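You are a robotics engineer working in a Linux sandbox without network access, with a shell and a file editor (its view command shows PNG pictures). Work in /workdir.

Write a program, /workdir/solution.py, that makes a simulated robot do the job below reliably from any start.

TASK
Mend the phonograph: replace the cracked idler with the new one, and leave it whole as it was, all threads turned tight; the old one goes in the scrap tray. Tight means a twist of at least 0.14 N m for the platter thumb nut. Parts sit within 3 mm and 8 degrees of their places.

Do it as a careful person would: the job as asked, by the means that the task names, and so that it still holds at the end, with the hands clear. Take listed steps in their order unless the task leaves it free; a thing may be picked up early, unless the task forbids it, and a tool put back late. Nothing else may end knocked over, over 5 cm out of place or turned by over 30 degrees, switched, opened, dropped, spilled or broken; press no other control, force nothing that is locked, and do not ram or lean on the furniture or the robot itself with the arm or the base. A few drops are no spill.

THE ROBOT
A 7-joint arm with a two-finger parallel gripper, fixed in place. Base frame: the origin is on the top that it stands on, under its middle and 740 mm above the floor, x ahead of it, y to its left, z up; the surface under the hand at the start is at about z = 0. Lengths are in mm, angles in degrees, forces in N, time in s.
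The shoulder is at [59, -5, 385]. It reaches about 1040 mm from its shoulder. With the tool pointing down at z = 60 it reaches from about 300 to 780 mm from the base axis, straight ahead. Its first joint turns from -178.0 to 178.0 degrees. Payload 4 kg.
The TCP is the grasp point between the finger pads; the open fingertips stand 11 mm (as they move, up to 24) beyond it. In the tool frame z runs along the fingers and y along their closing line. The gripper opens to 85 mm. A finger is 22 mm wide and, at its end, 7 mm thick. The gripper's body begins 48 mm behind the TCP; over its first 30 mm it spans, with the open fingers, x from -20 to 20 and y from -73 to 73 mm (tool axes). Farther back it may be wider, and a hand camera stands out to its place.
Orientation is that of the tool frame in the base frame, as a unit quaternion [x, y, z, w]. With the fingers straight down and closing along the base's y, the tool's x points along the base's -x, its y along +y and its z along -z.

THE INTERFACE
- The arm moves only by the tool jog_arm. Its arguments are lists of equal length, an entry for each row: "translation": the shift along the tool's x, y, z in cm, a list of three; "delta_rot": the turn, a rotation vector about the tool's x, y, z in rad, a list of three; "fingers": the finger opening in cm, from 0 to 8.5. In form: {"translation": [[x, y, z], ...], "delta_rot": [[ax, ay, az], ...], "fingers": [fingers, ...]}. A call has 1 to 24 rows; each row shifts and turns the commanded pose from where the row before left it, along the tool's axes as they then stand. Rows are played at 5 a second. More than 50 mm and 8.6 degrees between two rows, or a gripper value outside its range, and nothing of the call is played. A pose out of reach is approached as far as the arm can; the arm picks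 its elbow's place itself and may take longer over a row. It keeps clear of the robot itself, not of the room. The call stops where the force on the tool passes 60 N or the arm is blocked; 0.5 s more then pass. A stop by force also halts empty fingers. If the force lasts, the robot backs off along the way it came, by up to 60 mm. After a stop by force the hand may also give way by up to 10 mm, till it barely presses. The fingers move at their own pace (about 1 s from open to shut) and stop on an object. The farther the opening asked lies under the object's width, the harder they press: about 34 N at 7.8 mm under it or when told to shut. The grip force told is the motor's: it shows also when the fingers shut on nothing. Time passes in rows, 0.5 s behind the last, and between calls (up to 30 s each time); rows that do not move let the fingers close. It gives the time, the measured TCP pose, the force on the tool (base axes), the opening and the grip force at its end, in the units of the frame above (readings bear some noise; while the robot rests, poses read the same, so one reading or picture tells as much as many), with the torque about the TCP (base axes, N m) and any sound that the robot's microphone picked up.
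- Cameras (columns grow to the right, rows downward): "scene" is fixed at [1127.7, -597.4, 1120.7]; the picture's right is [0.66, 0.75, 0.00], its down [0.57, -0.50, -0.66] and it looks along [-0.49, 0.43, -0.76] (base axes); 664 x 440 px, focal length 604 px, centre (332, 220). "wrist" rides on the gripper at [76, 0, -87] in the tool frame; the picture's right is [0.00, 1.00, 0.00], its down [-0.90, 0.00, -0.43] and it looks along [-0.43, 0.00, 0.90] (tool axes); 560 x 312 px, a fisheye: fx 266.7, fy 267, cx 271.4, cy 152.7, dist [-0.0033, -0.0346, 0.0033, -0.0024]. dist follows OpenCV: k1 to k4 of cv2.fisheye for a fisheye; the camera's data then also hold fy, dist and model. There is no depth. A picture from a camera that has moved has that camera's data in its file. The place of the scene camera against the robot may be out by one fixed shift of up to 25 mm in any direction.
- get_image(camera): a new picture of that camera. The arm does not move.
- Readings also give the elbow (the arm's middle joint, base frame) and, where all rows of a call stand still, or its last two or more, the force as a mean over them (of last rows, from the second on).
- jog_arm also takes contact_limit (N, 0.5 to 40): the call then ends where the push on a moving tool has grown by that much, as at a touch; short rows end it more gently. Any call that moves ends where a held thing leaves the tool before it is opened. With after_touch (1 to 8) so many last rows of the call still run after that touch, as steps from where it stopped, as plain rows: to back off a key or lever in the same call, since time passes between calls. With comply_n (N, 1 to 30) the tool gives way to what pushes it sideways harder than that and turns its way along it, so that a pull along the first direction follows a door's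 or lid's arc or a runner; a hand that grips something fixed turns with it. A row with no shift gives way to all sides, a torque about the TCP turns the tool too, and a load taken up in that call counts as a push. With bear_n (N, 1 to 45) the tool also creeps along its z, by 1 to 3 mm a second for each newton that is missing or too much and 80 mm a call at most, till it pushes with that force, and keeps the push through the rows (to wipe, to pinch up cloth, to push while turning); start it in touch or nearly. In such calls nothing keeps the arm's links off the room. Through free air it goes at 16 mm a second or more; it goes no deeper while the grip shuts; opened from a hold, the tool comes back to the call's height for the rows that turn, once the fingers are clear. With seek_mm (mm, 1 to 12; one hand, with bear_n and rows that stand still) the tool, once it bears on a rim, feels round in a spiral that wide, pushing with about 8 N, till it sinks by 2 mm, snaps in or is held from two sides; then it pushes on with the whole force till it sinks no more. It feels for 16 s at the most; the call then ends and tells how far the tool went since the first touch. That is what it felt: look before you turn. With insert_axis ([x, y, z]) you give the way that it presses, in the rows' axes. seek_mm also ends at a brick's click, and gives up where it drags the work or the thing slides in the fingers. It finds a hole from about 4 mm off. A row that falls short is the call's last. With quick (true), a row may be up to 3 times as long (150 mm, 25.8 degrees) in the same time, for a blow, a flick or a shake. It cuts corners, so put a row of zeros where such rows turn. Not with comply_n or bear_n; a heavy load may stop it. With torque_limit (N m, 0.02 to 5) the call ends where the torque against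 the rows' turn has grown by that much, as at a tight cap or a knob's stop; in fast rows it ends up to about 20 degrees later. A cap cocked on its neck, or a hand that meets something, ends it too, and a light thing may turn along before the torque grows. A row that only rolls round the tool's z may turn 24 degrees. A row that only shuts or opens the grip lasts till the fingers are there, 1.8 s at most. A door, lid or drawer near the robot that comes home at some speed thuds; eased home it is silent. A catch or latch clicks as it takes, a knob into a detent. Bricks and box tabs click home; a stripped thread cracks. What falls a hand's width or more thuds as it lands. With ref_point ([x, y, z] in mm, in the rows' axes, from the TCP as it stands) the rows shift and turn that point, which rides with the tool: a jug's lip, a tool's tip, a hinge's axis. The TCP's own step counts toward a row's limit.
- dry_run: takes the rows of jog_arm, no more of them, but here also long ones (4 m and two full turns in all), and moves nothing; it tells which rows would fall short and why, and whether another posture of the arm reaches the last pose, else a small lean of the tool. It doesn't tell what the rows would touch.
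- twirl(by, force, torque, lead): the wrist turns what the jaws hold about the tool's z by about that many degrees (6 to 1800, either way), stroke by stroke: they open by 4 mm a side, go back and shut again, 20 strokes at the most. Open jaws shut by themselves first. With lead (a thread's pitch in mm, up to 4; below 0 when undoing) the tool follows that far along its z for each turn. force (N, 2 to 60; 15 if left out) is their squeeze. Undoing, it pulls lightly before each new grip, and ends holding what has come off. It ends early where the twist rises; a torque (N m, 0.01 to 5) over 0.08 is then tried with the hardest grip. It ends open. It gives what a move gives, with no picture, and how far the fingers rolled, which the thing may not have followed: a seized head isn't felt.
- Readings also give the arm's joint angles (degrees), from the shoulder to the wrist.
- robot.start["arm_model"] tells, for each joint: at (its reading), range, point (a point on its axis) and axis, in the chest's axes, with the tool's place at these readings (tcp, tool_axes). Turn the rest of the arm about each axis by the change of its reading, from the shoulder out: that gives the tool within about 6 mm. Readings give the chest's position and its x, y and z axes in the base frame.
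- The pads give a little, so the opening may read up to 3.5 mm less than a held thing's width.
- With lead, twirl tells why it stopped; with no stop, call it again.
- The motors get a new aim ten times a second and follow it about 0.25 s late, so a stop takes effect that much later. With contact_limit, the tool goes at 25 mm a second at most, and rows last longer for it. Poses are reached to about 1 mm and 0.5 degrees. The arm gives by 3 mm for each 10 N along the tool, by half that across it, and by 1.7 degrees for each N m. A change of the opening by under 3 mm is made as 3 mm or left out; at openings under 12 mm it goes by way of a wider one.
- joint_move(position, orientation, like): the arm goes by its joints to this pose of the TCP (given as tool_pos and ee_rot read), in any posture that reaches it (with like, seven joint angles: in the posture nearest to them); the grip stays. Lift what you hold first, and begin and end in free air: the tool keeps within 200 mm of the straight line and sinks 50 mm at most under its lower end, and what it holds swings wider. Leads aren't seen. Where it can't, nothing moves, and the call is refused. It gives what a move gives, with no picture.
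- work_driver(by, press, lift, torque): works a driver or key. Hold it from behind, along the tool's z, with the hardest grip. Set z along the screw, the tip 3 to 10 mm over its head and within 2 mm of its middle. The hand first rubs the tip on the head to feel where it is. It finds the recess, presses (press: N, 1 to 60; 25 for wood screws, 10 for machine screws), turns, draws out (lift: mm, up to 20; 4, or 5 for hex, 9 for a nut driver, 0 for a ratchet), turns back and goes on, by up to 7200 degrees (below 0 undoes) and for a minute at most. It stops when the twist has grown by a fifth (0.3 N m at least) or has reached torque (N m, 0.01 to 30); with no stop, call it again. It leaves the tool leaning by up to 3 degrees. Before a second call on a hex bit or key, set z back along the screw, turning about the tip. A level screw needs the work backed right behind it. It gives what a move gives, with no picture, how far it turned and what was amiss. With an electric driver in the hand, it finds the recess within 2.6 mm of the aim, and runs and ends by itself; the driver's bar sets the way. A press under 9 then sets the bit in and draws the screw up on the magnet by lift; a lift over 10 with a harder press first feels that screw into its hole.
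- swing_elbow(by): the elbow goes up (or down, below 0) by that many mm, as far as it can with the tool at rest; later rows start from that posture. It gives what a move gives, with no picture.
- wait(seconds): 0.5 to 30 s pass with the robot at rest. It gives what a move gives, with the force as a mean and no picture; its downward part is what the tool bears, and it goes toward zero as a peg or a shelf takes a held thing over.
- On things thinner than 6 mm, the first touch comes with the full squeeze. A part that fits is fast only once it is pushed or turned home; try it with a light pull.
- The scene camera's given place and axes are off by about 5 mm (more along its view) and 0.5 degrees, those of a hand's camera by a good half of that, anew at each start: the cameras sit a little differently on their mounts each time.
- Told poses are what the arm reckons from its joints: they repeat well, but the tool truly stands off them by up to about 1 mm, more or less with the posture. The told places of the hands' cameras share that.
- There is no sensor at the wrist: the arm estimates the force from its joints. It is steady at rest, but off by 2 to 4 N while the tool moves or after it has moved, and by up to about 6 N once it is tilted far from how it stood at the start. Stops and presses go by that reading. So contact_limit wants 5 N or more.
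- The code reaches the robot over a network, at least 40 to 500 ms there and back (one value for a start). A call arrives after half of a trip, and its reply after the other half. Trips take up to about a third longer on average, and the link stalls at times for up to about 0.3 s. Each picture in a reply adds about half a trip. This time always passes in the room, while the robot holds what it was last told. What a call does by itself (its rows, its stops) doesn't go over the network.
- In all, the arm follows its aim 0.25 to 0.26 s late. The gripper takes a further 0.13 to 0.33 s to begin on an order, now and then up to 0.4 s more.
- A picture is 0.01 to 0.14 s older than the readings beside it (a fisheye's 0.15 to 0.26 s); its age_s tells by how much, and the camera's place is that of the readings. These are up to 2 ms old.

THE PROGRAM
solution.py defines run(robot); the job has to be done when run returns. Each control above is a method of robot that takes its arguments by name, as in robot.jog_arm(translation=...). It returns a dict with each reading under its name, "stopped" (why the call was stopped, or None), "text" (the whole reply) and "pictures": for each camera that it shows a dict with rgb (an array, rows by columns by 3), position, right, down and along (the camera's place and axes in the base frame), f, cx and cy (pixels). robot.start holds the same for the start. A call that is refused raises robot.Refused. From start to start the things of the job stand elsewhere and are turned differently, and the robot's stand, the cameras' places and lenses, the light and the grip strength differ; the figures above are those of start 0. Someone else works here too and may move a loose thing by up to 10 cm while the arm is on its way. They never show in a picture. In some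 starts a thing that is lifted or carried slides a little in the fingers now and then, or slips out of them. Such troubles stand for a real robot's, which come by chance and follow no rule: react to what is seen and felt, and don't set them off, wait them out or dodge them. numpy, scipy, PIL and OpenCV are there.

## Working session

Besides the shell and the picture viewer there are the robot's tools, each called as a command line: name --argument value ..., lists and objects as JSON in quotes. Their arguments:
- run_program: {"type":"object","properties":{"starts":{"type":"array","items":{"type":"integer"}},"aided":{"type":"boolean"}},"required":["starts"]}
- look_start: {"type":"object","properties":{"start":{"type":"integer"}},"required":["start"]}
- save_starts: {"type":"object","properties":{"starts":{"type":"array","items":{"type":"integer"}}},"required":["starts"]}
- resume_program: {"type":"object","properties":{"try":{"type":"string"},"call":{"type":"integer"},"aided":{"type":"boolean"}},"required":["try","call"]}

Start 0 reads:
time_s: 0.0
tool_pos: [470.9, -271.1, 381.5]
ee_rot: [0.0, 1.0, 0.0, 0.0]
wrist_force: [0.0, 0.0, 0.0]
moment: [0.0, 0.0, 0.0]
grip_width: 85.0
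grip_force: 0.0
joint angles: [-15.9, 27.5, 28.9, 77.7, -13.1, 78.2, -135.3]
elbow: [248.0, -59.9, 757.2]
chest position: [0.0, -0.1, 384.8]
chest axes: [[1.0, 0.0004, 0.0], [-0.0004, 1.0, 0.0], [0.0, 0.0, 1.0]]
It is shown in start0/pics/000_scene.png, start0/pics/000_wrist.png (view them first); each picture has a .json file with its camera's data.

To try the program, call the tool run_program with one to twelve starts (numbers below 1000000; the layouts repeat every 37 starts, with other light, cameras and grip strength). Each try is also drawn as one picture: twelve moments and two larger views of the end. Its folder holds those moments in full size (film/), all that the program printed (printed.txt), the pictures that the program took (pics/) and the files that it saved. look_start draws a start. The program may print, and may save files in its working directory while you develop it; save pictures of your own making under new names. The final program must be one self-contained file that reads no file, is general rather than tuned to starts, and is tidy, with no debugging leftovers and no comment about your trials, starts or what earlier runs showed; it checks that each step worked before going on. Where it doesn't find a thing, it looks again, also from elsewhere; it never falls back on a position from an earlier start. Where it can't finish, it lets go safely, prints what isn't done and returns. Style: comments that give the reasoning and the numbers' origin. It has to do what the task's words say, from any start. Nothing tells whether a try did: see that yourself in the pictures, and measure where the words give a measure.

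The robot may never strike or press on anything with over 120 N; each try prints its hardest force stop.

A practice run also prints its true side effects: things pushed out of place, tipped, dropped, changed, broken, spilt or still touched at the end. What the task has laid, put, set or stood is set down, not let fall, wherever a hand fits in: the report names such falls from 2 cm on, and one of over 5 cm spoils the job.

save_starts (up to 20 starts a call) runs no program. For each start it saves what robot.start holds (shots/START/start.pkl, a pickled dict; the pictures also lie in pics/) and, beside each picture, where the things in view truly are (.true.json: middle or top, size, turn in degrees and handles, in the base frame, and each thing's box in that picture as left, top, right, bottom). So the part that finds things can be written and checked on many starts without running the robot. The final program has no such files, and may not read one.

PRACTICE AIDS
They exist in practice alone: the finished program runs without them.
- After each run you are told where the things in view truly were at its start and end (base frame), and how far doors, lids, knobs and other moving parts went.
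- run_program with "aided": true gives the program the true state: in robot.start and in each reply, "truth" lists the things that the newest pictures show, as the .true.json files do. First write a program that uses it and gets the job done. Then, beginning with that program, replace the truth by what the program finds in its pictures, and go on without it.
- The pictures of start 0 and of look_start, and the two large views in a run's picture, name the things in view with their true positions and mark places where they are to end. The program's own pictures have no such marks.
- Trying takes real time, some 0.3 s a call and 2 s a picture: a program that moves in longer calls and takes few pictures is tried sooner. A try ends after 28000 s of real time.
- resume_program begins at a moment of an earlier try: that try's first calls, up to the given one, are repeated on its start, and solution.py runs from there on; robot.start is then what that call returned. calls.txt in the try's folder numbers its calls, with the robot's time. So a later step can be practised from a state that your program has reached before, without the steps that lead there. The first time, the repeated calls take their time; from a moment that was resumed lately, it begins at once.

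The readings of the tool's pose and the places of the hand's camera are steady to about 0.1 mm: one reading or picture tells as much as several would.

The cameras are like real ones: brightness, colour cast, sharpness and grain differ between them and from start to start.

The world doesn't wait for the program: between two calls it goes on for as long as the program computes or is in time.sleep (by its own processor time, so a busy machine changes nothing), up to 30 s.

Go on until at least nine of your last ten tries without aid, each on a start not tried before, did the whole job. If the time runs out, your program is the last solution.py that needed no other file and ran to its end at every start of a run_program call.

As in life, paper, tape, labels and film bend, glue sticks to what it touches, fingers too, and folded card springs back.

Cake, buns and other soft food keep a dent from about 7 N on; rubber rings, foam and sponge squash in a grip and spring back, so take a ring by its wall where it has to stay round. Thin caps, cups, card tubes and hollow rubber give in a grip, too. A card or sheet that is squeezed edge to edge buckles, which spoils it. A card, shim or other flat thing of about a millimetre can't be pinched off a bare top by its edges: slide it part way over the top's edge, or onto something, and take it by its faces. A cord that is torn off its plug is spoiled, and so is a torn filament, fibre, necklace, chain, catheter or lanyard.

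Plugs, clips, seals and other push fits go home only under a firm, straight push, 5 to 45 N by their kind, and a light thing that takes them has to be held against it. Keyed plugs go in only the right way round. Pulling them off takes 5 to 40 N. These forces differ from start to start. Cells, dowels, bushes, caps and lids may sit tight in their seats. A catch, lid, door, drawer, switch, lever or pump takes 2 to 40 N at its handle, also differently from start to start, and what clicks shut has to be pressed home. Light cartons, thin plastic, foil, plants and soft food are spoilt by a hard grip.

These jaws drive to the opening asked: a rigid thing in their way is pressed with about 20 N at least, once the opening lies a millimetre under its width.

```bash
cd /workdir && ls -laR . | head -50 && cat start0/pics/*.json
```

```text
.:
total 16
drwxr-xr-x  4 agent agent 4096 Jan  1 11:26 .
drwxr-xr-x 22 root  root  4096 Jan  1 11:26 ..
drwxr-xr-x  2 agent agent 4096 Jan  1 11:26 pics
drwxr-xr-x  3 agent agent 4096 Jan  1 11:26 start0

./pics:
total 8
drwxr-xr-x 2 agent agent 4096 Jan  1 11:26 .
drwxr-xr-x 4 agent agent 4096 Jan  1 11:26 ..

./start0:
total 12
drwxr-xr-x 3 agent agent 4096 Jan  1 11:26 .
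drwxr-xr-x 4 agent agent 4096 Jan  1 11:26 ..
drwxr-xr-x 2 agent agent 4096 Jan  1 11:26 pics

./start0/pics:
total 712
drwxr-xr-x 2 agent agent   4096 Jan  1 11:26 .
drwxr-xr-x 3 agent agent   4096 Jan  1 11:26 ..
-rw-r--r-- 1 agent agent    196 Jan  1  1970 000_scene.json
-rw-r--r-- 1 agent agent 483661 Jan  1  1970 000_scene.png
-rw-r--r-- 1 agent agent    272 Jan  1  1970 000_wrist.json
-rw-r--r-- 1 agent agent 223685 Jan  1  1970 000_wrist.png
{"position": [1127.7, -597.4, 1120.7], "right": [0.6598, 0.7514, 0.0], "down": [0.5678, -0.4986, -0.655], "along": [-0.4922, 0.4322, -0.7556], "f": 604.4, "cx": 332.0, "cy": 220.0, "age_s": 0.105}{"position": [394.3, -271.1, 468.9], "right": [-0.0003, 1.0, -0.0001], "down": [0.9028, 0.0003, 0.4301], "along": [0.4301, 0.0001, -0.9028], "f": 266.7, "cx": 271.4, "cy": 152.7, "fy": 267.0, "dist": [-0.0033, -0.0346, 0.0033, -0.0024], "model": "fisheye", "age_s": 0.205}
```

View /workdir/start0/pics/000_scene.png

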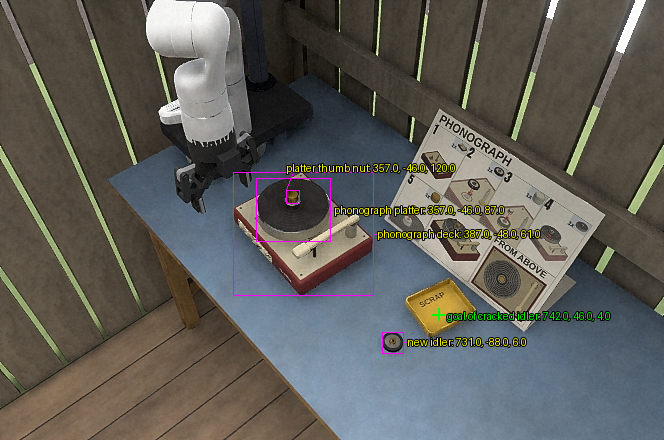

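View /workdir/start0/pics/000_wrist.png

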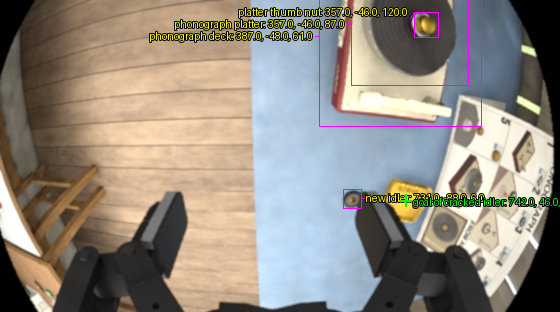

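save_starts --starts '[0,1,2,3,4,5,6,7,8,9,10,11,12,13,14,15,16,17,18,19]'

```text
shots/0: start.pkl, pics/000_scene.true.json, pics/000_wrist.true.json
shots/1: start.pkl, pics/000_scene.true.json, pics/000_wrist.true.json
shots/2: start.pkl, pics/000_scene.true.json, pics/000_wrist.true.json
shots/3: start.pkl, pics/000_scene.true.json, pics/000_wrist.true.json
shots/4: start.pkl, pics/000_scene.true.json, pics/000_wrist.true.json
shots/5: start.pkl, pics/000_scene.true.json, pics/000_wrist.true.json
shots/6: start.pkl, pics/000_scene.true.json, pics/000_wrist.true.json
shots/7: start.pkl, pics/000_scene.true.json, pics/000_wrist.true.json
shots/8: start.pkl, pics/000_scene.true.json, pics/000_wrist.true.json
shots/9: start.pkl, pics/000_scene.true.json, pics/000_wrist.true.json
shots/10: start.pkl, pics/000_scene.true.json, pics/000_wrist.true.json
shots/11: start.pkl, pics/000_scene.true.json, pics/000_wrist.true.json
shots/12: start.pkl, pics/000_scene.true.json, pics/000_wrist.true.json
shots/13: start.pkl, pics/000_scene.true.json, pics/000_wrist.true.json
shots/14: start.pkl, pics/000_scene.true.json, pics/000_wrist.true.json
shots/15: start.pkl, pics/000_scene.true.json, pics/000_wrist.true.json
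shots/16: start.pkl, pics/000_scene.true.json, pics/000_wrist.true.json
shots/17: start.pkl, pics/000_scene.true.json, pics/000_wrist.true.json
shots/18: start.pkl, pics/000_scene.true.json, pics/000_wrist.true.json
shots/19: start.pkl, pics/000_scene.true.json, pics/000_wrist.true.json
```

look_start --start 1

```text
time_s: 0.0
tool_pos: [273.3, 349.7, 335.5]
ee_rot: [0.0, 1.0, 0.001, -0.001]
wrist_force: [0.0, 0.0, 0.0]
moment: [0.0, 0.0, 0.0]
grip_width: 85.3
grip_force: 0.0
joint angles: [54.4, 18.0, -5.2, 98.7, 1.7, 63.4, 119.9]
elbow: [140.1, 101.8, 785.2]
chest position: [-0.1, -0.1, 384.7]
chest axes: [[1.0, 0.0, 0.0], [0.0, 1.0, 0.0], [0.0, 0.0, 1.0]]
pictures: runs/002_start1/pics/000_scene.png, runs/002_start1/pics/000_wrist.png
```

```bash
cd /workdir && ls -R shots/0 runs; cat shots/0/pics/000_scene.true.json; echo; cat shots/0/pics/000_wrist.true.json; python3 -c "
import pickle
d=pickle.load(open('shots/0/start.pkl','rb'))
for k,v in d.items():
    if k=='pictures':
        for c,p in v.items():
            print(c,{a:(b if a!='rgb' else b.shape) for a,b in p.items()})
    else: print(k,':',v)
"; nproc; free -g; python3 -V; pip list 2>/dev/null
```

```text
runs:
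002_start1

runs/002_start1:
pics

runs/002_start1/pics:
000_scene.json
000_scene.png
000_wrist.json
000_wrist.png

shots/0:
pics
start.pkl

shots/0/pics:
000_scene.json
000_scene.png
000_scene.true.json
000_wrist.json
000_wrist.png
000_wrist.true.json
{"time_s": 0.0, "things": [{"name": "phonograph deck", "centre": [387.0, -48.0, 61.0], "size": [280.0, 210.0, 121.0], "yaw": -4.0, "tilt": 0, "foot_top_z": [0.0, 121.0], "box": [233, 172, 373, 295]}, {"name": "new idler", "centre": [731.0, -88.0, 6.0], "size": [44.0, 44.0, 12.0], "yaw": 80.0, "tilt": 0, "foot_top_z": [0.0, 12.0], "box": [382, 332, 403, 353]}, {"name": "phonograph platter", "centre": [357.0, -46.0, 87.0], "size": [170.0, 170.0, 48.0], "yaw": -4.0, "tilt": 0, "foot_top_z": [63.0, 111.0], "box": [256, 178, 330, 241]}, {"name": "platter thumb nut", "centre": [357.0, -46.0, 120.0], "size": [28.0, 28.0, 17.0], "yaw": -4.0, "tilt": 0, "foot_top_z": [111.0, 128.0], "box": [286, 190, 299, 203]}, {"name": "scrap tray", "top": [742.0, 46.0, 4.0], "size": [106.0, 86.0], "yaw": 76.0}]}
{"time_s": 0.0, "things": [{"name": "phonograph deck", "centre": [387.0, -48.0, 61.0], "size": [280.0, 210.0, 121.0], "yaw": -4.0, "tilt": 0, "foot_top_z": [0.0, 121.0], "box": [319, -53, 481, 126]}, {"name": "new idler", "centre": [731.0, -88.0, 6.0], "size": [44.0, 44.0, 12.0], "yaw": 80.0, "tilt": 0, "foot_top_z": [0.0, 12.0], "box": [343, 189, 361, 208]}, {"name": "phonograph platter", "centre": [357.0, -46.0, 87.0], "size": [170.0, 170.0, 48.0], "yaw": -4.0, "tilt": 0, "foot_top_z": [63.0, 111.0], "box": [351, -39, 468, 85]}, {"name": "platter thumb nut", "centre": [357.0, -46.0, 120.0], "size": [28.0, 28.0, 17.0], "yaw": -4.0, "tilt": 0, "foot_top_z": [111.0, 128.0], "box": [414, 12, 438, 37]}, {"name": "scrap tray", "top": [742.0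, 46.0, 4.0], "size": [106.0, 86.0], "yaw": 76.0}]}stopped : None
text : time_s: 0.0
tool_pos: [470.9, -271.1, 381.5]
ee_rot: [0.0, 1.0, 0.0, 0.0]
wrist_force: [0.0, 0.0, 0.0]
moment: [0.0, 0.0, 0.0]
grip_width: 85.0
grip_force: 0.0
joint angles: [-15.9, 27.5, 28.9, 77.7, -13.1, 78.2, -135.3]
elbow: [248.0, -59.9, 757.2]
chest position: [0.0, -0.1, 384.8]
chest axes: [[1.0, 0.0004, 0.0], [-0.0004, 1.0, 0.0], [0.0, 0.0, 1.0]]
time_s : 0.0
tool_pos : [470.9, -271.1, 381.5]
ee_rot : [0.0, 1.0, 0.0, 0.0]
wrist_force : [0.0, 0.0, 0.0]
moment : [0.0, 0.0, 0.0]
grip_width : 85.0
grip_force : 0.0
joint angles : [-15.9, 27.5, 28.9, 77.7, -13.1, 78.2, -135.3]
elbow : [248.0, -59.9, 757.2]
chest position : [0.0, -0.1, 384.8]
chest axes : [[1.0, 0.0004, 0.0], [-0.0004, 1.0, 0.0], [0.0, 0.0, 1.0]]
scene {'position': array([1127.7, -597.4, 1120.7]), 'right': array([0.6598, 0.7514, 0.    ]), 'down': array([ 0.5678, -0.4986, -0.655 ]), 'along': array([-0.4922,  0.4322, -0.7556]), 'f': 604.4, 'cx': 332.0, 'cy': 220.0, 'age_s': 0.105, 'rgb': (440, 664, 3)}
wrist {'position': array([ 394.3, -271.1,  468.9]), 'right': array([-3.e-04,  1.e+00, -1.e-04]), 'down': array([9.028e-01, 3.000e-04, 4.301e-01]), 'along': array([ 4.301e-01,  1.000e-04, -9.028e-01]), 'f': 266.7, 'cx': 271.4, 'cy': 152.7, 'fy': 267.0, 'dist': array([-0.0033, -0.0346,  0.0033, -0.0024]), 'model': 'fisheye', 'age_s': 0.205, 'rgb': (312, 560, 3)}
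arm_model : {'at': [-15.91, 27.45, 28.85, 77.65, -13.15, 78.18, -135.3], 'range': [[-175.0, 175.0], [-126.0, 126.0], [-175.0, 175.0], [2.0, 145.0], [-175.0, 175.0], [-117.0, 117.0], [-175.0, 175.0]], 'point': [[60.0, 0.0, -128.3], [58.5, -5.2, 0.0], [150.1, -37.9, 186.7], [247.5, -59.9, 372.0], [396.7, -198.7, 327.9], [470.5, -271.5, 306.2], [470.6, -271.4, 138.8]], 'axis': [[0.0, 0.0, 1.0], [0.2741, 0.9617, 0.0], [-0.4434, 0.1264, -0.8874], [0.6519, 0.7249, -0.2225], [-0.6957, 0.6885, 0.2047], [0.7034, 0.7108, 0.0002], [-0.0002, -0.0001, 1.0]], 'slides': [False, False, False, False, False, False, False], 'tcp': [470.7, -271.4, -3.3], 'tool_axes': [[-1.0, 0.0, -0.0002], [0.0, 1.0, 0.0001], [0.0002, 0.0001, -1.0]]}
2
               total        used        free      shared  buff/cache   available
Mem:               3           0           3           0           0           3
Swap:              0           0           0
Python 3.13.15
```

View /workdir/runs/002_start1/pics/000_scene.png

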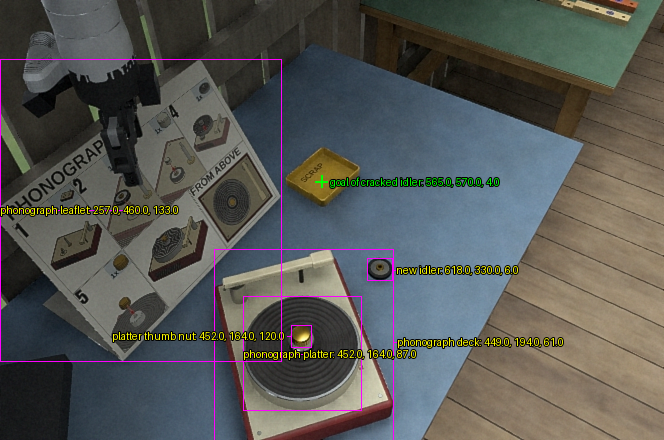

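save_starts --starts '[20,21,22,23,24,25,26,27,28,29,30,31,32,33,34,35,36]'

```text
shots/20: start.pkl, pics/000_scene.true.json, pics/000_wrist.true.json
shots/21: start.pkl, pics/000_scene.true.json, pics/000_wrist.true.json
shots/22: start.pkl, pics/000_scene.true.json, pics/000_wrist.true.json
shots/23: start.pkl, pics/000_scene.true.json, pics/000_wrist.true.json
shots/24: start.pkl, pics/000_scene.true.json, pics/000_wrist.true.json
shots/25: start.pkl, pics/000_scene.true.json, pics/000_wrist.true.json
shots/26: start.pkl, pics/000_scene.true.json, pics/000_wrist.true.json
shots/27: start.pkl, pics/000_scene.true.json, pics/000_wrist.true.json
shots/28: start.pkl, pics/000_scene.true.json, pics/000_wrist.true.json
shots/29: start.pkl, pics/000_scene.true.json, pics/000_wrist.true.json
shots/30: start.pkl, pics/000_scene.true.json, pics/000_wrist.true.json
shots/31: start.pkl, pics/000_scene.true.json, pics/000_wrist.true.json
shots/32: start.pkl, pics/000_scene.true.json, pics/000_wrist.true.json
shots/33: start.pkl, pics/000_scene.true.json, pics/000_wrist.true.json
shots/34: start.pkl, pics/000_scene.true.json, pics/000_wrist.true.json
shots/35: start.pkl, pics/000_scene.true.json, pics/000_wrist.true.json
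shots/36: start.pkl, pics/000_scene.true.json, pics/000_wrist.true.json
```

```bash
cd /workdir && cat > tab.py <<'E'
import pickle,json,numpy as np,glob,os
for s in range(37):
    if not os.path.exists(f'shots/{s}'): continue
    d=pickle.load(open(f'shots/{s}/start.pkl','rb'))
    T={}
    for c in ('scene','wrist'):
        for t in json.load(open(f'shots/{s}/pics/000_{c}.true.json'))['things']:
            T.setdefault(t['name'],t)
    p=d['pictures']['scene']
    print(s,'tool',d['tool_pos'],'cam',p['position'],round(p['f']),p['rgb'].shape, 'chest',d['chest position'])
    print('    ',' | '.join(f"{k.split()[-1]} {t.get('centre',t.get('top'))} {t['yaw']}" + (f" {t['size']}" ) for k,t in T.items()))
E
python3 tab.py
```

```text
0 tool [470.9, -271.1, 381.5] cam [1127.7 -597.4 1120.7] 604 (440, 664, 3) chest [0.0, -0.1, 384.8]
     deck [387.0, -48.0, 61.0] -4.0 [280.0, 210.0, 121.0] | idler [731.0, -88.0, 6.0] 80.0 [44.0, 44.0, 12.0] | platter [357.0, -46.0, 87.0] -4.0 [170.0, 170.0, 48.0] | nut [357.0, -46.0, 120.0] -4.0 [28.0, 28.0, 17.0] | tray [742.0, 46.0, 4.0] 76.0 [106.0, 86.0]
1 tool [273.3, 349.7, 335.5] cam [ 416.7 -254.9  850.5] 597 (440, 664, 3) chest [-0.1, -0.1, 384.7]
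     deck [449.0, 194.0, 61.0] 96.0 [280.0, 210.0, 121.0] | idler [618.0, 330.0, 6.0] -86.0 [44.0, 44.0, 12.0] | platter [452.0, 164.0, 87.0] 96.0 [170.0, 170.0, 48.0] | nut [452.0, 164.0, 120.0] 96.0 [28.0, 28.0, 17.0] | tray [565.0, 570.0, 4.0] 39.0 [106.0, 86.0] | leaflet [257.0, 460.0, 133.0] 45.0 [420.0, 193.0, 265.0]
2 tool [426.5, -298.4, 321.3] cam [1090.4 -400.5  748.7] 480 (440, 664, 3) chest [-0.2, -0.0, 384.9]
     deck [417.0, -46.0, 61.0] -32.0 [280.0, 210.0, 121.0] | idler [818.0, -90.0, 6.0] -136.0 [44.0, 44.0, 12.0] | platter [392.0, -30.0, 87.0] -32.0 [170.0, 170.0, 48.0] | nut [392.0, -30.0, 120.0] -32.0 [28.0, 28.0, 17.0] | tray [690.0, -127.0, 4.0] 170.0 [106.0, 86.0]
3 tool [395.0, -292.7, 322.2] cam [1031.5 -407.5  887. ] 455 (440, 664, 3) chest [-0.1, -0.1, 384.7]
     deck [414.0, 13.0, 61.0] -8.0 [280.0, 210.0, 121.0] | idler [867.0, -114.0, 6.0] -118.0 [44.0, 44.0, 12.0] | platter [385.0, 17.0, 87.0] -8.0 [170.0, 170.0, 48.0] | nut [385.0, 17.0, 120.0] -8.0 [28.0, 28.0, 17.0] | tray [676.0, -195.0, 4.0] -29.0 [106.0, 86.0]
4 tool [400.6, -366.7, 337.2] cam [1192.1 -472.  1119.7] 604 (440, 664, 3) chest [-0.2, 0.1, 384.9]
     deck [386.0, 30.0, 61.0] 3.0 [280.0, 210.0, 121.0] | idler [665.0, -37.0, 6.0] -138.0 [44.0, 44.0, 12.0] | platter [356.0, 28.0, 87.0] 3.0 [170.0, 170.0, 48.0] | nut [356.0, 28.0, 120.0] 3.0 [28.0, 28.0, 17.0] | tray [706.0, 96.0, 4.0] 25.0 [106.0, 86.0]
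5 tool [462.6, -123.9, 334.1] cam [1205.5   26.   742.1] 541 (440, 664, 3) chest [0.0, 0.1, 384.7]
     deck [435.0, 56.0, 61.0] 33.0 [280.0, 210.0, 121.0] | idler [592.0, 222.0, 6.0] -10.0 [44.0, 44.0, 12.0] | platter [410.0, 40.0, 87.0] 33.0 [170.0, 170.0, 48.0] | nut [410.0, 40.0, 120.0] 33.0 [28.0, 28.0, 17.0] | tray [692.0, 370.0, 4.0] 10.0 [106.0, 86.0]
6 tool [449.0, -306.4, 366.6] cam [  68.6 -521.   659.8] 604 (440, 664, 3) chest [-0.1, -0.1, 384.8]
     deck [418.0, 84.0, 61.0] -11.0 [280.0, 210.0, 121.0] | idler [658.0, 44.0, 6.0] -75.0 [44.0, 44.0, 12.0] | platter [388.0, 90.0, 87.0] -11.0 [170.0, 170.0, 48.0] | nut [388.0, 90.0, 120.0] -11.0 [28.0, 28.0, 17.0] | tray [799.0, 75.0, 4.0] 32.0 [106.0, 86.0]
7 tool [477.6, -259.2, 351.3] cam [ 938.6 -431.6  825.4] 475 (440, 664, 3) chest [-0.2, -0.1, 384.8]
     deck [444.0, -70.0, 61.0] 18.0 [280.0, 210.0, 121.0] | idler [833.0, -90.0, 6.0] 24.0 [44.0, 44.0, 12.0] | platter [416.0, -79.0, 87.0] 18.0 [170.0, 170.0, 48.0] | nut [416.0, -79.0, 120.0] 18.0 [28.0, 28.0, 17.0] | tray [716.0, -37.0, 4.0] -4.0 [106.0, 86.0]
8 tool [523.6, 144.5, 307.0] cam [995.4 514.1 861.5] 470 (440, 664, 3) chest [-0.1, -0.1, 384.8]
     deck [385.0, 264.0, 61.0] 21.0 [280.0, 210.0, 121.0] | idler [648.0, 369.0, 6.0] 179.0 [44.0, 44.0, 12.0] | platter [357.0, 253.0, 87.0] 21.0 [170.0, 170.0, 48.0] | nut [357.0, 253.0, 120.0] 21.0 [28.0, 28.0, 17.0] | tray [624.0, 567.0, 4.0] 15.0 [106.0, 86.0]
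9 tool [62.4, 421.5, 311.0] cam [968.4 538.2 762.2] 515 (440, 664, 3) chest [-0.0, 0.1, 384.9]
     deck [274.0, 308.0, 61.0] 33.0 [280.0, 210.0, 121.0] | idler [544.0, 461.0, 6.0] 164.0 [44.0, 44.0, 12.0] | platter [249.0, 291.0, 87.0] 33.0 [170.0, 170.0, 48.0] | nut [249.0, 291.0, 120.0] 33.0 [28.0, 28.0, 17.0] | tray [459.0, 525.0, 4.0] 47.0 [106.0, 86.0] | leaflet [14.0, 497.0, 133.0] 37.0 [420.0, 193.0, 265.0]
10 tool [536.3, -89.1, 359.9] cam [1005.5  499.4  896.5] 587 (440, 664, 3) chest [-0.1, -0.0, 384.7]
     deck [712.0, -11.0, 61.0] 138.0 [280.0, 210.0, 121.0] | idler [341.0, 183.0, 6.0] -93.0 [44.0, 44.0, 12.0] | platter [734.0, -31.0, 87.0] 138.0 [170.0, 170.0, 48.0] | nut [734.0, -31.0, 120.0] 138.0 [28.0, 28.0, 17.0] | tray [403.0, 21.0, 4.0] 2.0 [106.0, 86.0] | leaflet [477.0, -316.0, 133.0] -176.0 [420.0, 193.0, 265.0]
11 tool [509.3, -189.3, 329.5] cam [1173.8 -407.2  660.8] 444 (440, 664, 3) chest [0.1, 0.1, 384.8]
     deck [375.0, -9.0, 61.0] 4.0 [280.0, 210.0, 121.0] | idler [869.0, -76.0, 6.0] -25.0 [44.0, 44.0, 12.0] | platter [345.0, -12.0, 87.0] 4.0 [170.0, 170.0, 48.0] | nut [345.0, -12.0, 120.0] 4.0 [28.0, 28.0, 17.0] | tray [703.0, -67.0, 4.0] -93.0 [106.0, 86.0]
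12 tool [373.4, -250.5, 336.8] cam [1100.7 -432.9  646.1] 529 (440, 664, 3) chest [-0.2, 0.0, 384.8]
     deck [491.0, 41.0, 61.0] 41.0 [280.0, 210.0, 121.0] | idler [775.0, -35.0, 6.0] -7.0 [44.0, 44.0, 12.0] | platter [469.0, 22.0, 87.0] 41.0 [170.0, 170.0, 48.0] | nut [469.0, 22.0, 120.0] 41.0 [28.0, 28.0, 17.0] | tray [756.0, 120.0, 4.0] -15.0 [106.0, 86.0]
13 tool [348.8, -299.9, 378.1] cam [ 978.  -494.2  850.9] 543 (440, 664, 3) chest [0.1, -0.1, 384.8]
     deck [485.0, -20.0, 61.0] -3.0 [280.0, 210.0, 121.0] | idler [690.0, -208.0, 6.0] -45.0 [44.0, 44.0, 12.0] | platter [455.0, -18.0, 87.0] -3.0 [170.0, 170.0, 48.0] | nut [455.0, -18.0, 120.0] -3.0 [28.0, 28.0, 17.0] | tray [833.0, -14.0, 4.0] 27.0 [106.0, 86.0]
14 tool [263.2, 377.2, 355.2] cam [1098.1  450.5  779.5] 558 (440, 664, 3) chest [-0.1, -0.1, 384.9]
     deck [314.0, 355.0, 61.0] 45.0 [280.0, 210.0, 121.0] | idler [538.0, 393.0, 6.0] 73.0 [44.0, 44.0, 12.0] | platter [293.0, 334.0, 87.0] 45.0 [170.0, 170.0, 48.0] | nut [293.0, 334.0, 120.0] 45.0 [28.0, 28.0, 17.0] | tray [528.0, 600.0, 4.0] 66.0 [106.0, 86.0] | leaflet [91.0, 518.0, 133.0] 41.0 [420.0, 193.0, 265.0]
15 tool [473.1, 266.9, 349.4] cam [ 316.  -274.9  845.6] 556 (440, 664, 3) chest [0.2, 0.0, 384.7]
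     deck [394.0, 91.0, 61.0] 8.0 [280.0, 210.0, 121.0] | idler [699.0, 393.0, 6.0] -122.0 [44.0, 44.0, 12.0] | platter [364.0, 87.0, 87.0] 8.0 [170.0, 170.0, 48.0] | nut [364.0, 87.0, 120.0] 8.0 [28.0, 28.0, 17.0] | tray [545.0, 305.0, 4.0] 142.0 [106.0, 86.0] | leaflet [354.0, 509.0, 133.0] 36.0 [420.0, 193.0, 265.0]
16 tool [314.1, -427.6, 314.6] cam [1106.8 -805.7  955.6] 604 (440, 664, 3) chest [-0.1, -0.1, 384.7]
     deck [411.0, -87.0, 61.0] 12.0 [280.0, 210.0, 121.0] | idler [733.0, -63.0, 6.0] -115.0 [44.0, 44.0, 12.0] | platter [382.0, -94.0, 87.0] 12.0 [170.0, 170.0, 48.0] | nut [382.0, -94.0, 120.0] 12.0 [28.0, 28.0, 17.0] | tray [704.0, 52.0, 4.0] -11.0 [106.0, 86.0]
17 tool [381.4, 263.2, 323.2] cam [-134.7 -546.6 1027.6] 604 (440, 664, 3) chest [0.1, -0.1, 384.7]
     deck [404.0, -69.0, 61.0] 38.0 [280.0, 210.0, 121.0] | idler [674.0, -83.0, 6.0] 66.0 [44.0, 44.0, 12.0] | platter [380.0, -87.0, 87.0] 38.0 [170.0, 170.0, 48.0] | nut [380.0, -87.0, 120.0] 38.0 [28.0, 28.0, 17.0] | tray [814.0, -108.0, 4.0] 10.0 [106.0, 86.0] | leaflet [520.0, 232.0, 133.0] 0.0 [420.0, 193.0, 265.0]
18 tool [517.4, -166.4, 364.8] cam [ 573.1 -862.5  842.9] 437 (440, 664, 3) chest [0.1, 0.1, 384.6]
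     deck [278.0, -282.0, 61.0] -80.0 [280.0, 210.0, 121.0] | idler [386.0, -540.0, 6.0] 76.0 [44.0, 44.0, 12.0] | platter [273.0, -253.0, 87.0] -80.0 [170.0, 170.0, 48.0] | nut [273.0, -253.0, 120.0] -80.0 [28.0, 28.0, 17.0] | tray [527.0, -574.0, 4.0] -152.0 [106.0, 86.0] | leaflet [609.0, -215.0, 133.0] -44.0 [420.0, 193.0, 265.0]
19 tool [147.5, 418.4, 319.5] cam [1175.4  324.6  632.7] 454 (440, 664, 3) chest [0.1, 0.0, 385.0]
     deck [385.0, 160.0, 61.0] -2.0 [280.0, 210.0, 121.0] | idler [594.0, 343.0, 6.0] 85.0 [44.0, 44.0, 12.0] | platter [355.0, 161.0, 87.0] -2.0 [170.0, 170.0, 48.0] | nut [355.0, 161.0, 120.0] -2.0 [28.0, 28.0, 17.0] | tray [677.0, 471.0, 4.0] 37.0 [106.0, 86.0] | leaflet [289.0, 521.0, 133.0] 40.0 [420.0, 193.0, 265.0]
20 tool [538.0, 76.4, 309.6] cam [ 188.2 -417.7  778.3] 595 (440, 664, 3) chest [-0.0, 0.1, 384.7]
     deck [472.0, 64.0, 61.0] -13.0 [280.0, 210.0, 121.0] | idler [685.0, 97.0, 6.0] -16.0 [44.0, 44.0, 12.0] | platter [443.0, 70.0, 87.0] -13.0 [170.0, 170.0, 48.0] | nut [443.0, 70.0, 120.0] -13.0 [28.0, 28.0, 17.0] | tray [868.0, 49.0, 4.0] 50.0 [106.0, 86.0] | leaflet [439.0, 371.0, 133.0] 7.0 [420.0, 193.0, 265.0]
21 tool [446.0, 175.7, 360.1] cam [1080.3 -218.5  822.9] 494 (440, 664, 3) chest [-0.2, -0.1, 384.8]
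     deck [449.0, 98.0, 61.0] 10.0 [280.0, 210.0, 121.0] | idler [652.0, -39.0, 6.0] -161.0 [44.0, 44.0, 12.0] | platter [419.0, 93.0, 87.0] 10.0 [170.0, 170.0, 48.0] | nut [419.0, 93.0, 120.0] 10.0 [28.0, 28.0, 17.0] | tray [779.0, 84.0, 4.0] 21.0 [106.0, 86.0] | leaflet [485.0, 371.0, 133.0] 0.0 [420.0, 193.0, 265.0]
22 tool [477.5, 259.1, 314.9] cam [  46.8 -473.3  624.7] 587 (440, 664, 3) chest [0.0, 0.2, 384.7]
     deck [487.0, 1.0, 61.0] 30.0 [280.0, 210.0, 121.0] | idler [708.0, -86.0, 6.0] -33.0 [44.0, 44.0, 12.0] | platter [461.0, -14.0, 87.0] 30.0 [170.0, 170.0, 48.0] | nut [461.0, -14.0, 120.0] 30.0 [28.0, 28.0, 17.0] | tray [860.0, -100.0, 4.0] -12.0 [106.0, 86.0] | leaflet [654.0, 304.0, 133.0] 3.0 [420.0, 193.0, 265.0]
23 tool [478.9, 258.3, 344.9] cam [ 269.6 -252.3  706.2] 604 (440, 664, 3) chest [0.0, -0.1, 384.7]
     deck [363.0, 285.0, 61.0] 64.0 [280.0, 210.0, 121.0] | idler [439.0, 541.0, 6.0] 44.0 [44.0, 44.0, 12.0] | platter [350.0, 258.0, 87.0] 64.0 [170.0, 170.0, 48.0] | nut [350.0, 258.0, 120.0] 64.0 [28.0, 28.0, 17.0] | tray [600.0, 539.0, 4.0] 59.0 [106.0, 86.0]
24 tool [525.6, -116.3, 395.1] cam [  93.3 -429.3  855. ] 604 (440, 664, 3) chest [0.1, -0.1, 384.8]
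     deck [463.0, -9.0, 61.0] 25.0 [280.0, 210.0, 121.0] | idler [685.0, -215.0, 6.0] -117.0 [44.0, 44.0, 12.0] | platter [436.0, -22.0, 87.0] 25.0 [170.0, 170.0, 48.0] | nut [436.0, -22.0, 120.0] 25.0 [28.0, 28.0, 17.0] | tray [711.0, 10.0, 4.0] -101.0 [106.0, 86.0]
25 tool [412.5, -353.6, 397.8] cam [  24. -314.  831.] 604 (440, 664, 3) chest [0.0, -0.0, 384.8]
     deck [397.0, 23.0, 61.0] -28.0 [280.0, 210.0, 121.0] | idler [665.0, -98.0, 6.0] 30.0 [44.0, 44.0, 12.0] | platter [370.0, 37.0, 87.0] -28.0 [170.0, 170.0, 48.0] | nut [370.0, 37.0, 120.0] -28.0 [28.0, 28.0, 17.0] | tray [710.0, 75.0, 4.0] 14.0 [106.0, 86.0]
26 tool [491.3, -211.9, 374.2] cam [ 404.3 -939.9  780.2] 542 (440, 664, 3) chest [0.0, 0.1, 384.8]
     deck [305.0, -268.0, 61.0] -24.0 [280.0, 210.0, 121.0] | idler [382.0, -525.0, 6.0] 169.0 [44.0, 44.0, 12.0] | platter [277.0, -256.0, 87.0] -24.0 [170.0, 170.0, 48.0] | nut [277.0, -256.0, 120.0] -24.0 [28.0, 28.0, 17.0] | tray [528.0, -416.0, 4.0] -13.0 [106.0, 86.0] | leaflet [544.0, -90.0, 133.0] -43.0 [420.0, 193.0, 265.0]
27 tool [519.7, 78.7, 339.5] cam [1157.3 -489.9  625.4] 520 (440, 664, 3) chest [-0.1, 0.2, 384.8]
     deck [447.0, 2.0, 61.0] 0.0 [280.0, 210.0, 121.0] | idler [698.0, -129.0, 6.0] -26.0 [44.0, 44.0, 12.0] | platter [417.0, 2.0, 87.0] 0.0 [170.0, 170.0, 48.0] | nut [417.0, 2.0, 120.0] 0.0 [28.0, 28.0, 17.0] | tray [784.0, -10.0, 4.0] -159.0 [106.0, 86.0] | leaflet [643.0, 254.0, 133.0] 1.0 [420.0, 193.0, 265.0]
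28 tool [459.5, -5.5, 413.0] cam [  29.1 -568.8  646.1] 604 (440, 664, 3) chest [-0.2, 0.1, 384.7]
     deck [461.0, 25.0, 61.0] -24.0 [280.0, 210.0, 121.0] | idler [725.0, -132.0, 6.0] 14.0 [44.0, 44.0, 12.0] | platter [434.0, 37.0, 87.0] -24.0 [170.0, 170.0, 48.0] | nut [434.0, 37.0, 120.0] -24.0 [28.0, 28.0, 17.0] | tray [767.0, -13.0, 4.0] -9.0 [106.0, 86.0]
29 tool [542.9, 24.4, 315.1] cam [1112.8  438.7  698.1] 506 (440, 664, 3) chest [0.1, 0.1, 384.5]
     deck [350.0, 218.0, 61.0] -1.0 [280.0, 210.0, 121.0] | idler [656.0, 338.0, 6.0] 108.0 [44.0, 44.0, 12.0] | platter [320.0, 218.0, 87.0] -1.0 [170.0, 170.0, 48.0] | nut [320.0, 218.0, 120.0] -1.0 [28.0, 28.0, 17.0] | tray [517.0, 464.0, 4.0] 49.0 [106.0, 86.0]
30 tool [533.8, 11.1, 367.0] cam [1047.  -434.3  809.5] 526 (440, 664, 3) chest [-0.0, -0.0, 384.8]
     deck [444.0, -73.0, 61.0] -21.0 [280.0, 210.0, 121.0] | idler [662.0, -254.0, 6.0] 177.0 [44.0, 44.0, 12.0] | platter [416.0, -62.0, 87.0] -21.0 [170.0, 170.0, 48.0] | nut [416.0, -62.0, 120.0] -21.0 [28.0, 28.0, 17.0] | tray [736.0, -72.0, 4.0] 33.0 [106.0, 86.0] | leaflet [547.0, 254.0, 133.0] 0.0 [420.0, 193.0, 265.0]
31 tool [430.5, -267.9, 319.7] cam [ -57.8 -389.9  698.5] 604 (440, 664, 3) chest [0.1, 0.1, 384.7]
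     deck [407.0, 62.0, 61.0] -5.0 [280.0, 210.0, 121.0] | idler [396.0, -97.0, 6.0] -106.0 [44.0, 44.0, 12.0] | platter [377.0, 65.0, 87.0] -5.0 [170.0, 170.0, 48.0] | nut [377.0, 65.0, 120.0] -5.0 [28.0, 28.0, 17.0] | tray [663.0, -44.0, 4.0] 106.0 [106.0, 86.0]
32 tool [509.4, 245.5, 311.6] cam [1020.3  569.   758. ] 421 (440, 664, 3) chest [0.1, 0.2, 384.8]
     deck [284.0, 315.0, 61.0] 64.0 [280.0, 210.0, 121.0] | idler [480.0, 546.0, 6.0] -58.0 [44.0, 44.0, 12.0] | platter [271.0, 288.0, 87.0] 64.0 [170.0, 170.0, 48.0] | nut [271.0, 288.0, 120.0] 64.0 [28.0, 28.0, 17.0] | tray [613.0, 605.0, 4.0] 164.0 [106.0, 86.0]
33 tool [516.2, 170.4, 332.0] cam [ -21.7 -595.5  696.3] 604 (440, 664, 3) chest [0.1, 0.0, 384.9]
     deck [434.0, -128.0, 61.0] -4.0 [280.0, 210.0, 121.0] | idler [826.0, -277.0, 6.0] 162.0 [44.0, 44.0, 12.0] | platter [404.0, -126.0, 87.0] -4.0 [170.0, 170.0, 48.0] | nut [404.0, -126.0, 120.0] -4.0 [28.0, 28.0, 17.0] | tray [741.0, -109.0, 4.0] -89.0 [106.0, 86.0] | leaflet [589.0, 164.0, 133.0] 5.0 [420.0, 193.0, 265.0]
34 tool [69.1, -442.8, 386.3] cam [-491.8 -424.1  624.9] 604 (440, 664, 3) chest [0.2, 0.2, 384.6]
     deck [260.0, -337.0, 61.0] -82.0 [280.0, 210.0, 121.0] | idler [369.0, -644.0, 6.0] 40.0 [44.0, 44.0, 12.0] | platter [256.0, -307.0, 87.0] -82.0 [170.0, 170.0, 48.0] | nut [256.0, -307.0, 120.0] -82.0 [28.0, 28.0, 17.0] | tray [480.0, -530.0, 4.0] -118.0 [106.0, 86.0]
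35 tool [396.2, 177.1, 317.9] cam [1030.1 -288.4  838.7] 443 (440, 664, 3) chest [0.1, -0.1, 384.6]
     deck [460.0, 35.0, 61.0] -7.0 [280.0, 210.0, 121.0] | idler [862.0, -75.0, 6.0] 157.0 [44.0, 44.0, 12.0] | platter [431.0, 39.0, 87.0] -7.0 [170.0, 170.0, 48.0] | nut [431.0, 39.0, 120.0] -7.0 [28.0, 28.0, 17.0] | tray [732.0, 13.0, 4.0] 99.0 [106.0, 86.0] | leaflet [608.0, 318.0, 133.0] -3.0 [420.0, 193.0, 265.0]
36 tool [485.3, -244.7, 324.2] cam [-204.8 -451.4  648.9] 604 (440, 664, 3) chest [0.0, 0.0, 384.8]
     deck [383.0, -69.0, 61.0] 14.0 [280.0, 210.0, 121.0] | idler [463.0, -252.0, 6.0] 132.0 [44.0, 44.0, 12.0] | platter [354.0, -76.0, 87.0] 14.0 [170.0, 170.0, 48.0] | nut [354.0, -76.0, 120.0] 14.0 [28.0, 28.0, 17.0] | tray [660.0, -145.0, 4.0] 37.0 [106.0, 86.0]
```

```bash
cd /workdir && mkdir -p v && cat > mont.py <<'E'
import pickle,numpy as np
from PIL import Image,ImageDraw
for cam in ('scene','wrist'):
  for g in range(0,37,9):
    ims=[]
    for s in range(g,min(g+9,37)):
        d=pickle.load(open(f'shots/{s}/start.pkl','rb'))
        im=Image.fromarray(d['pictures'][cam]['rgb']); ImageDraw.Draw(im).text((5,5),str(s),fill=(255,255,0)); ims.append(im)
    w,h=ims[0].size
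    M=Image.new('RGB',(w*3,h*3))
    for i,im in enumerate(ims): M.paste(im,((i%3)*w,(i//3)*h))
    M.save(f'v/m_{cam}_{g}.png')
E
python3 mont.py; python3 -c "import cv2,scipy,numpy;print(cv2.__version__,scipy.__version__,numpy.__version__)"
```

```text
4.12.0 1.16.1 2.3.5
```

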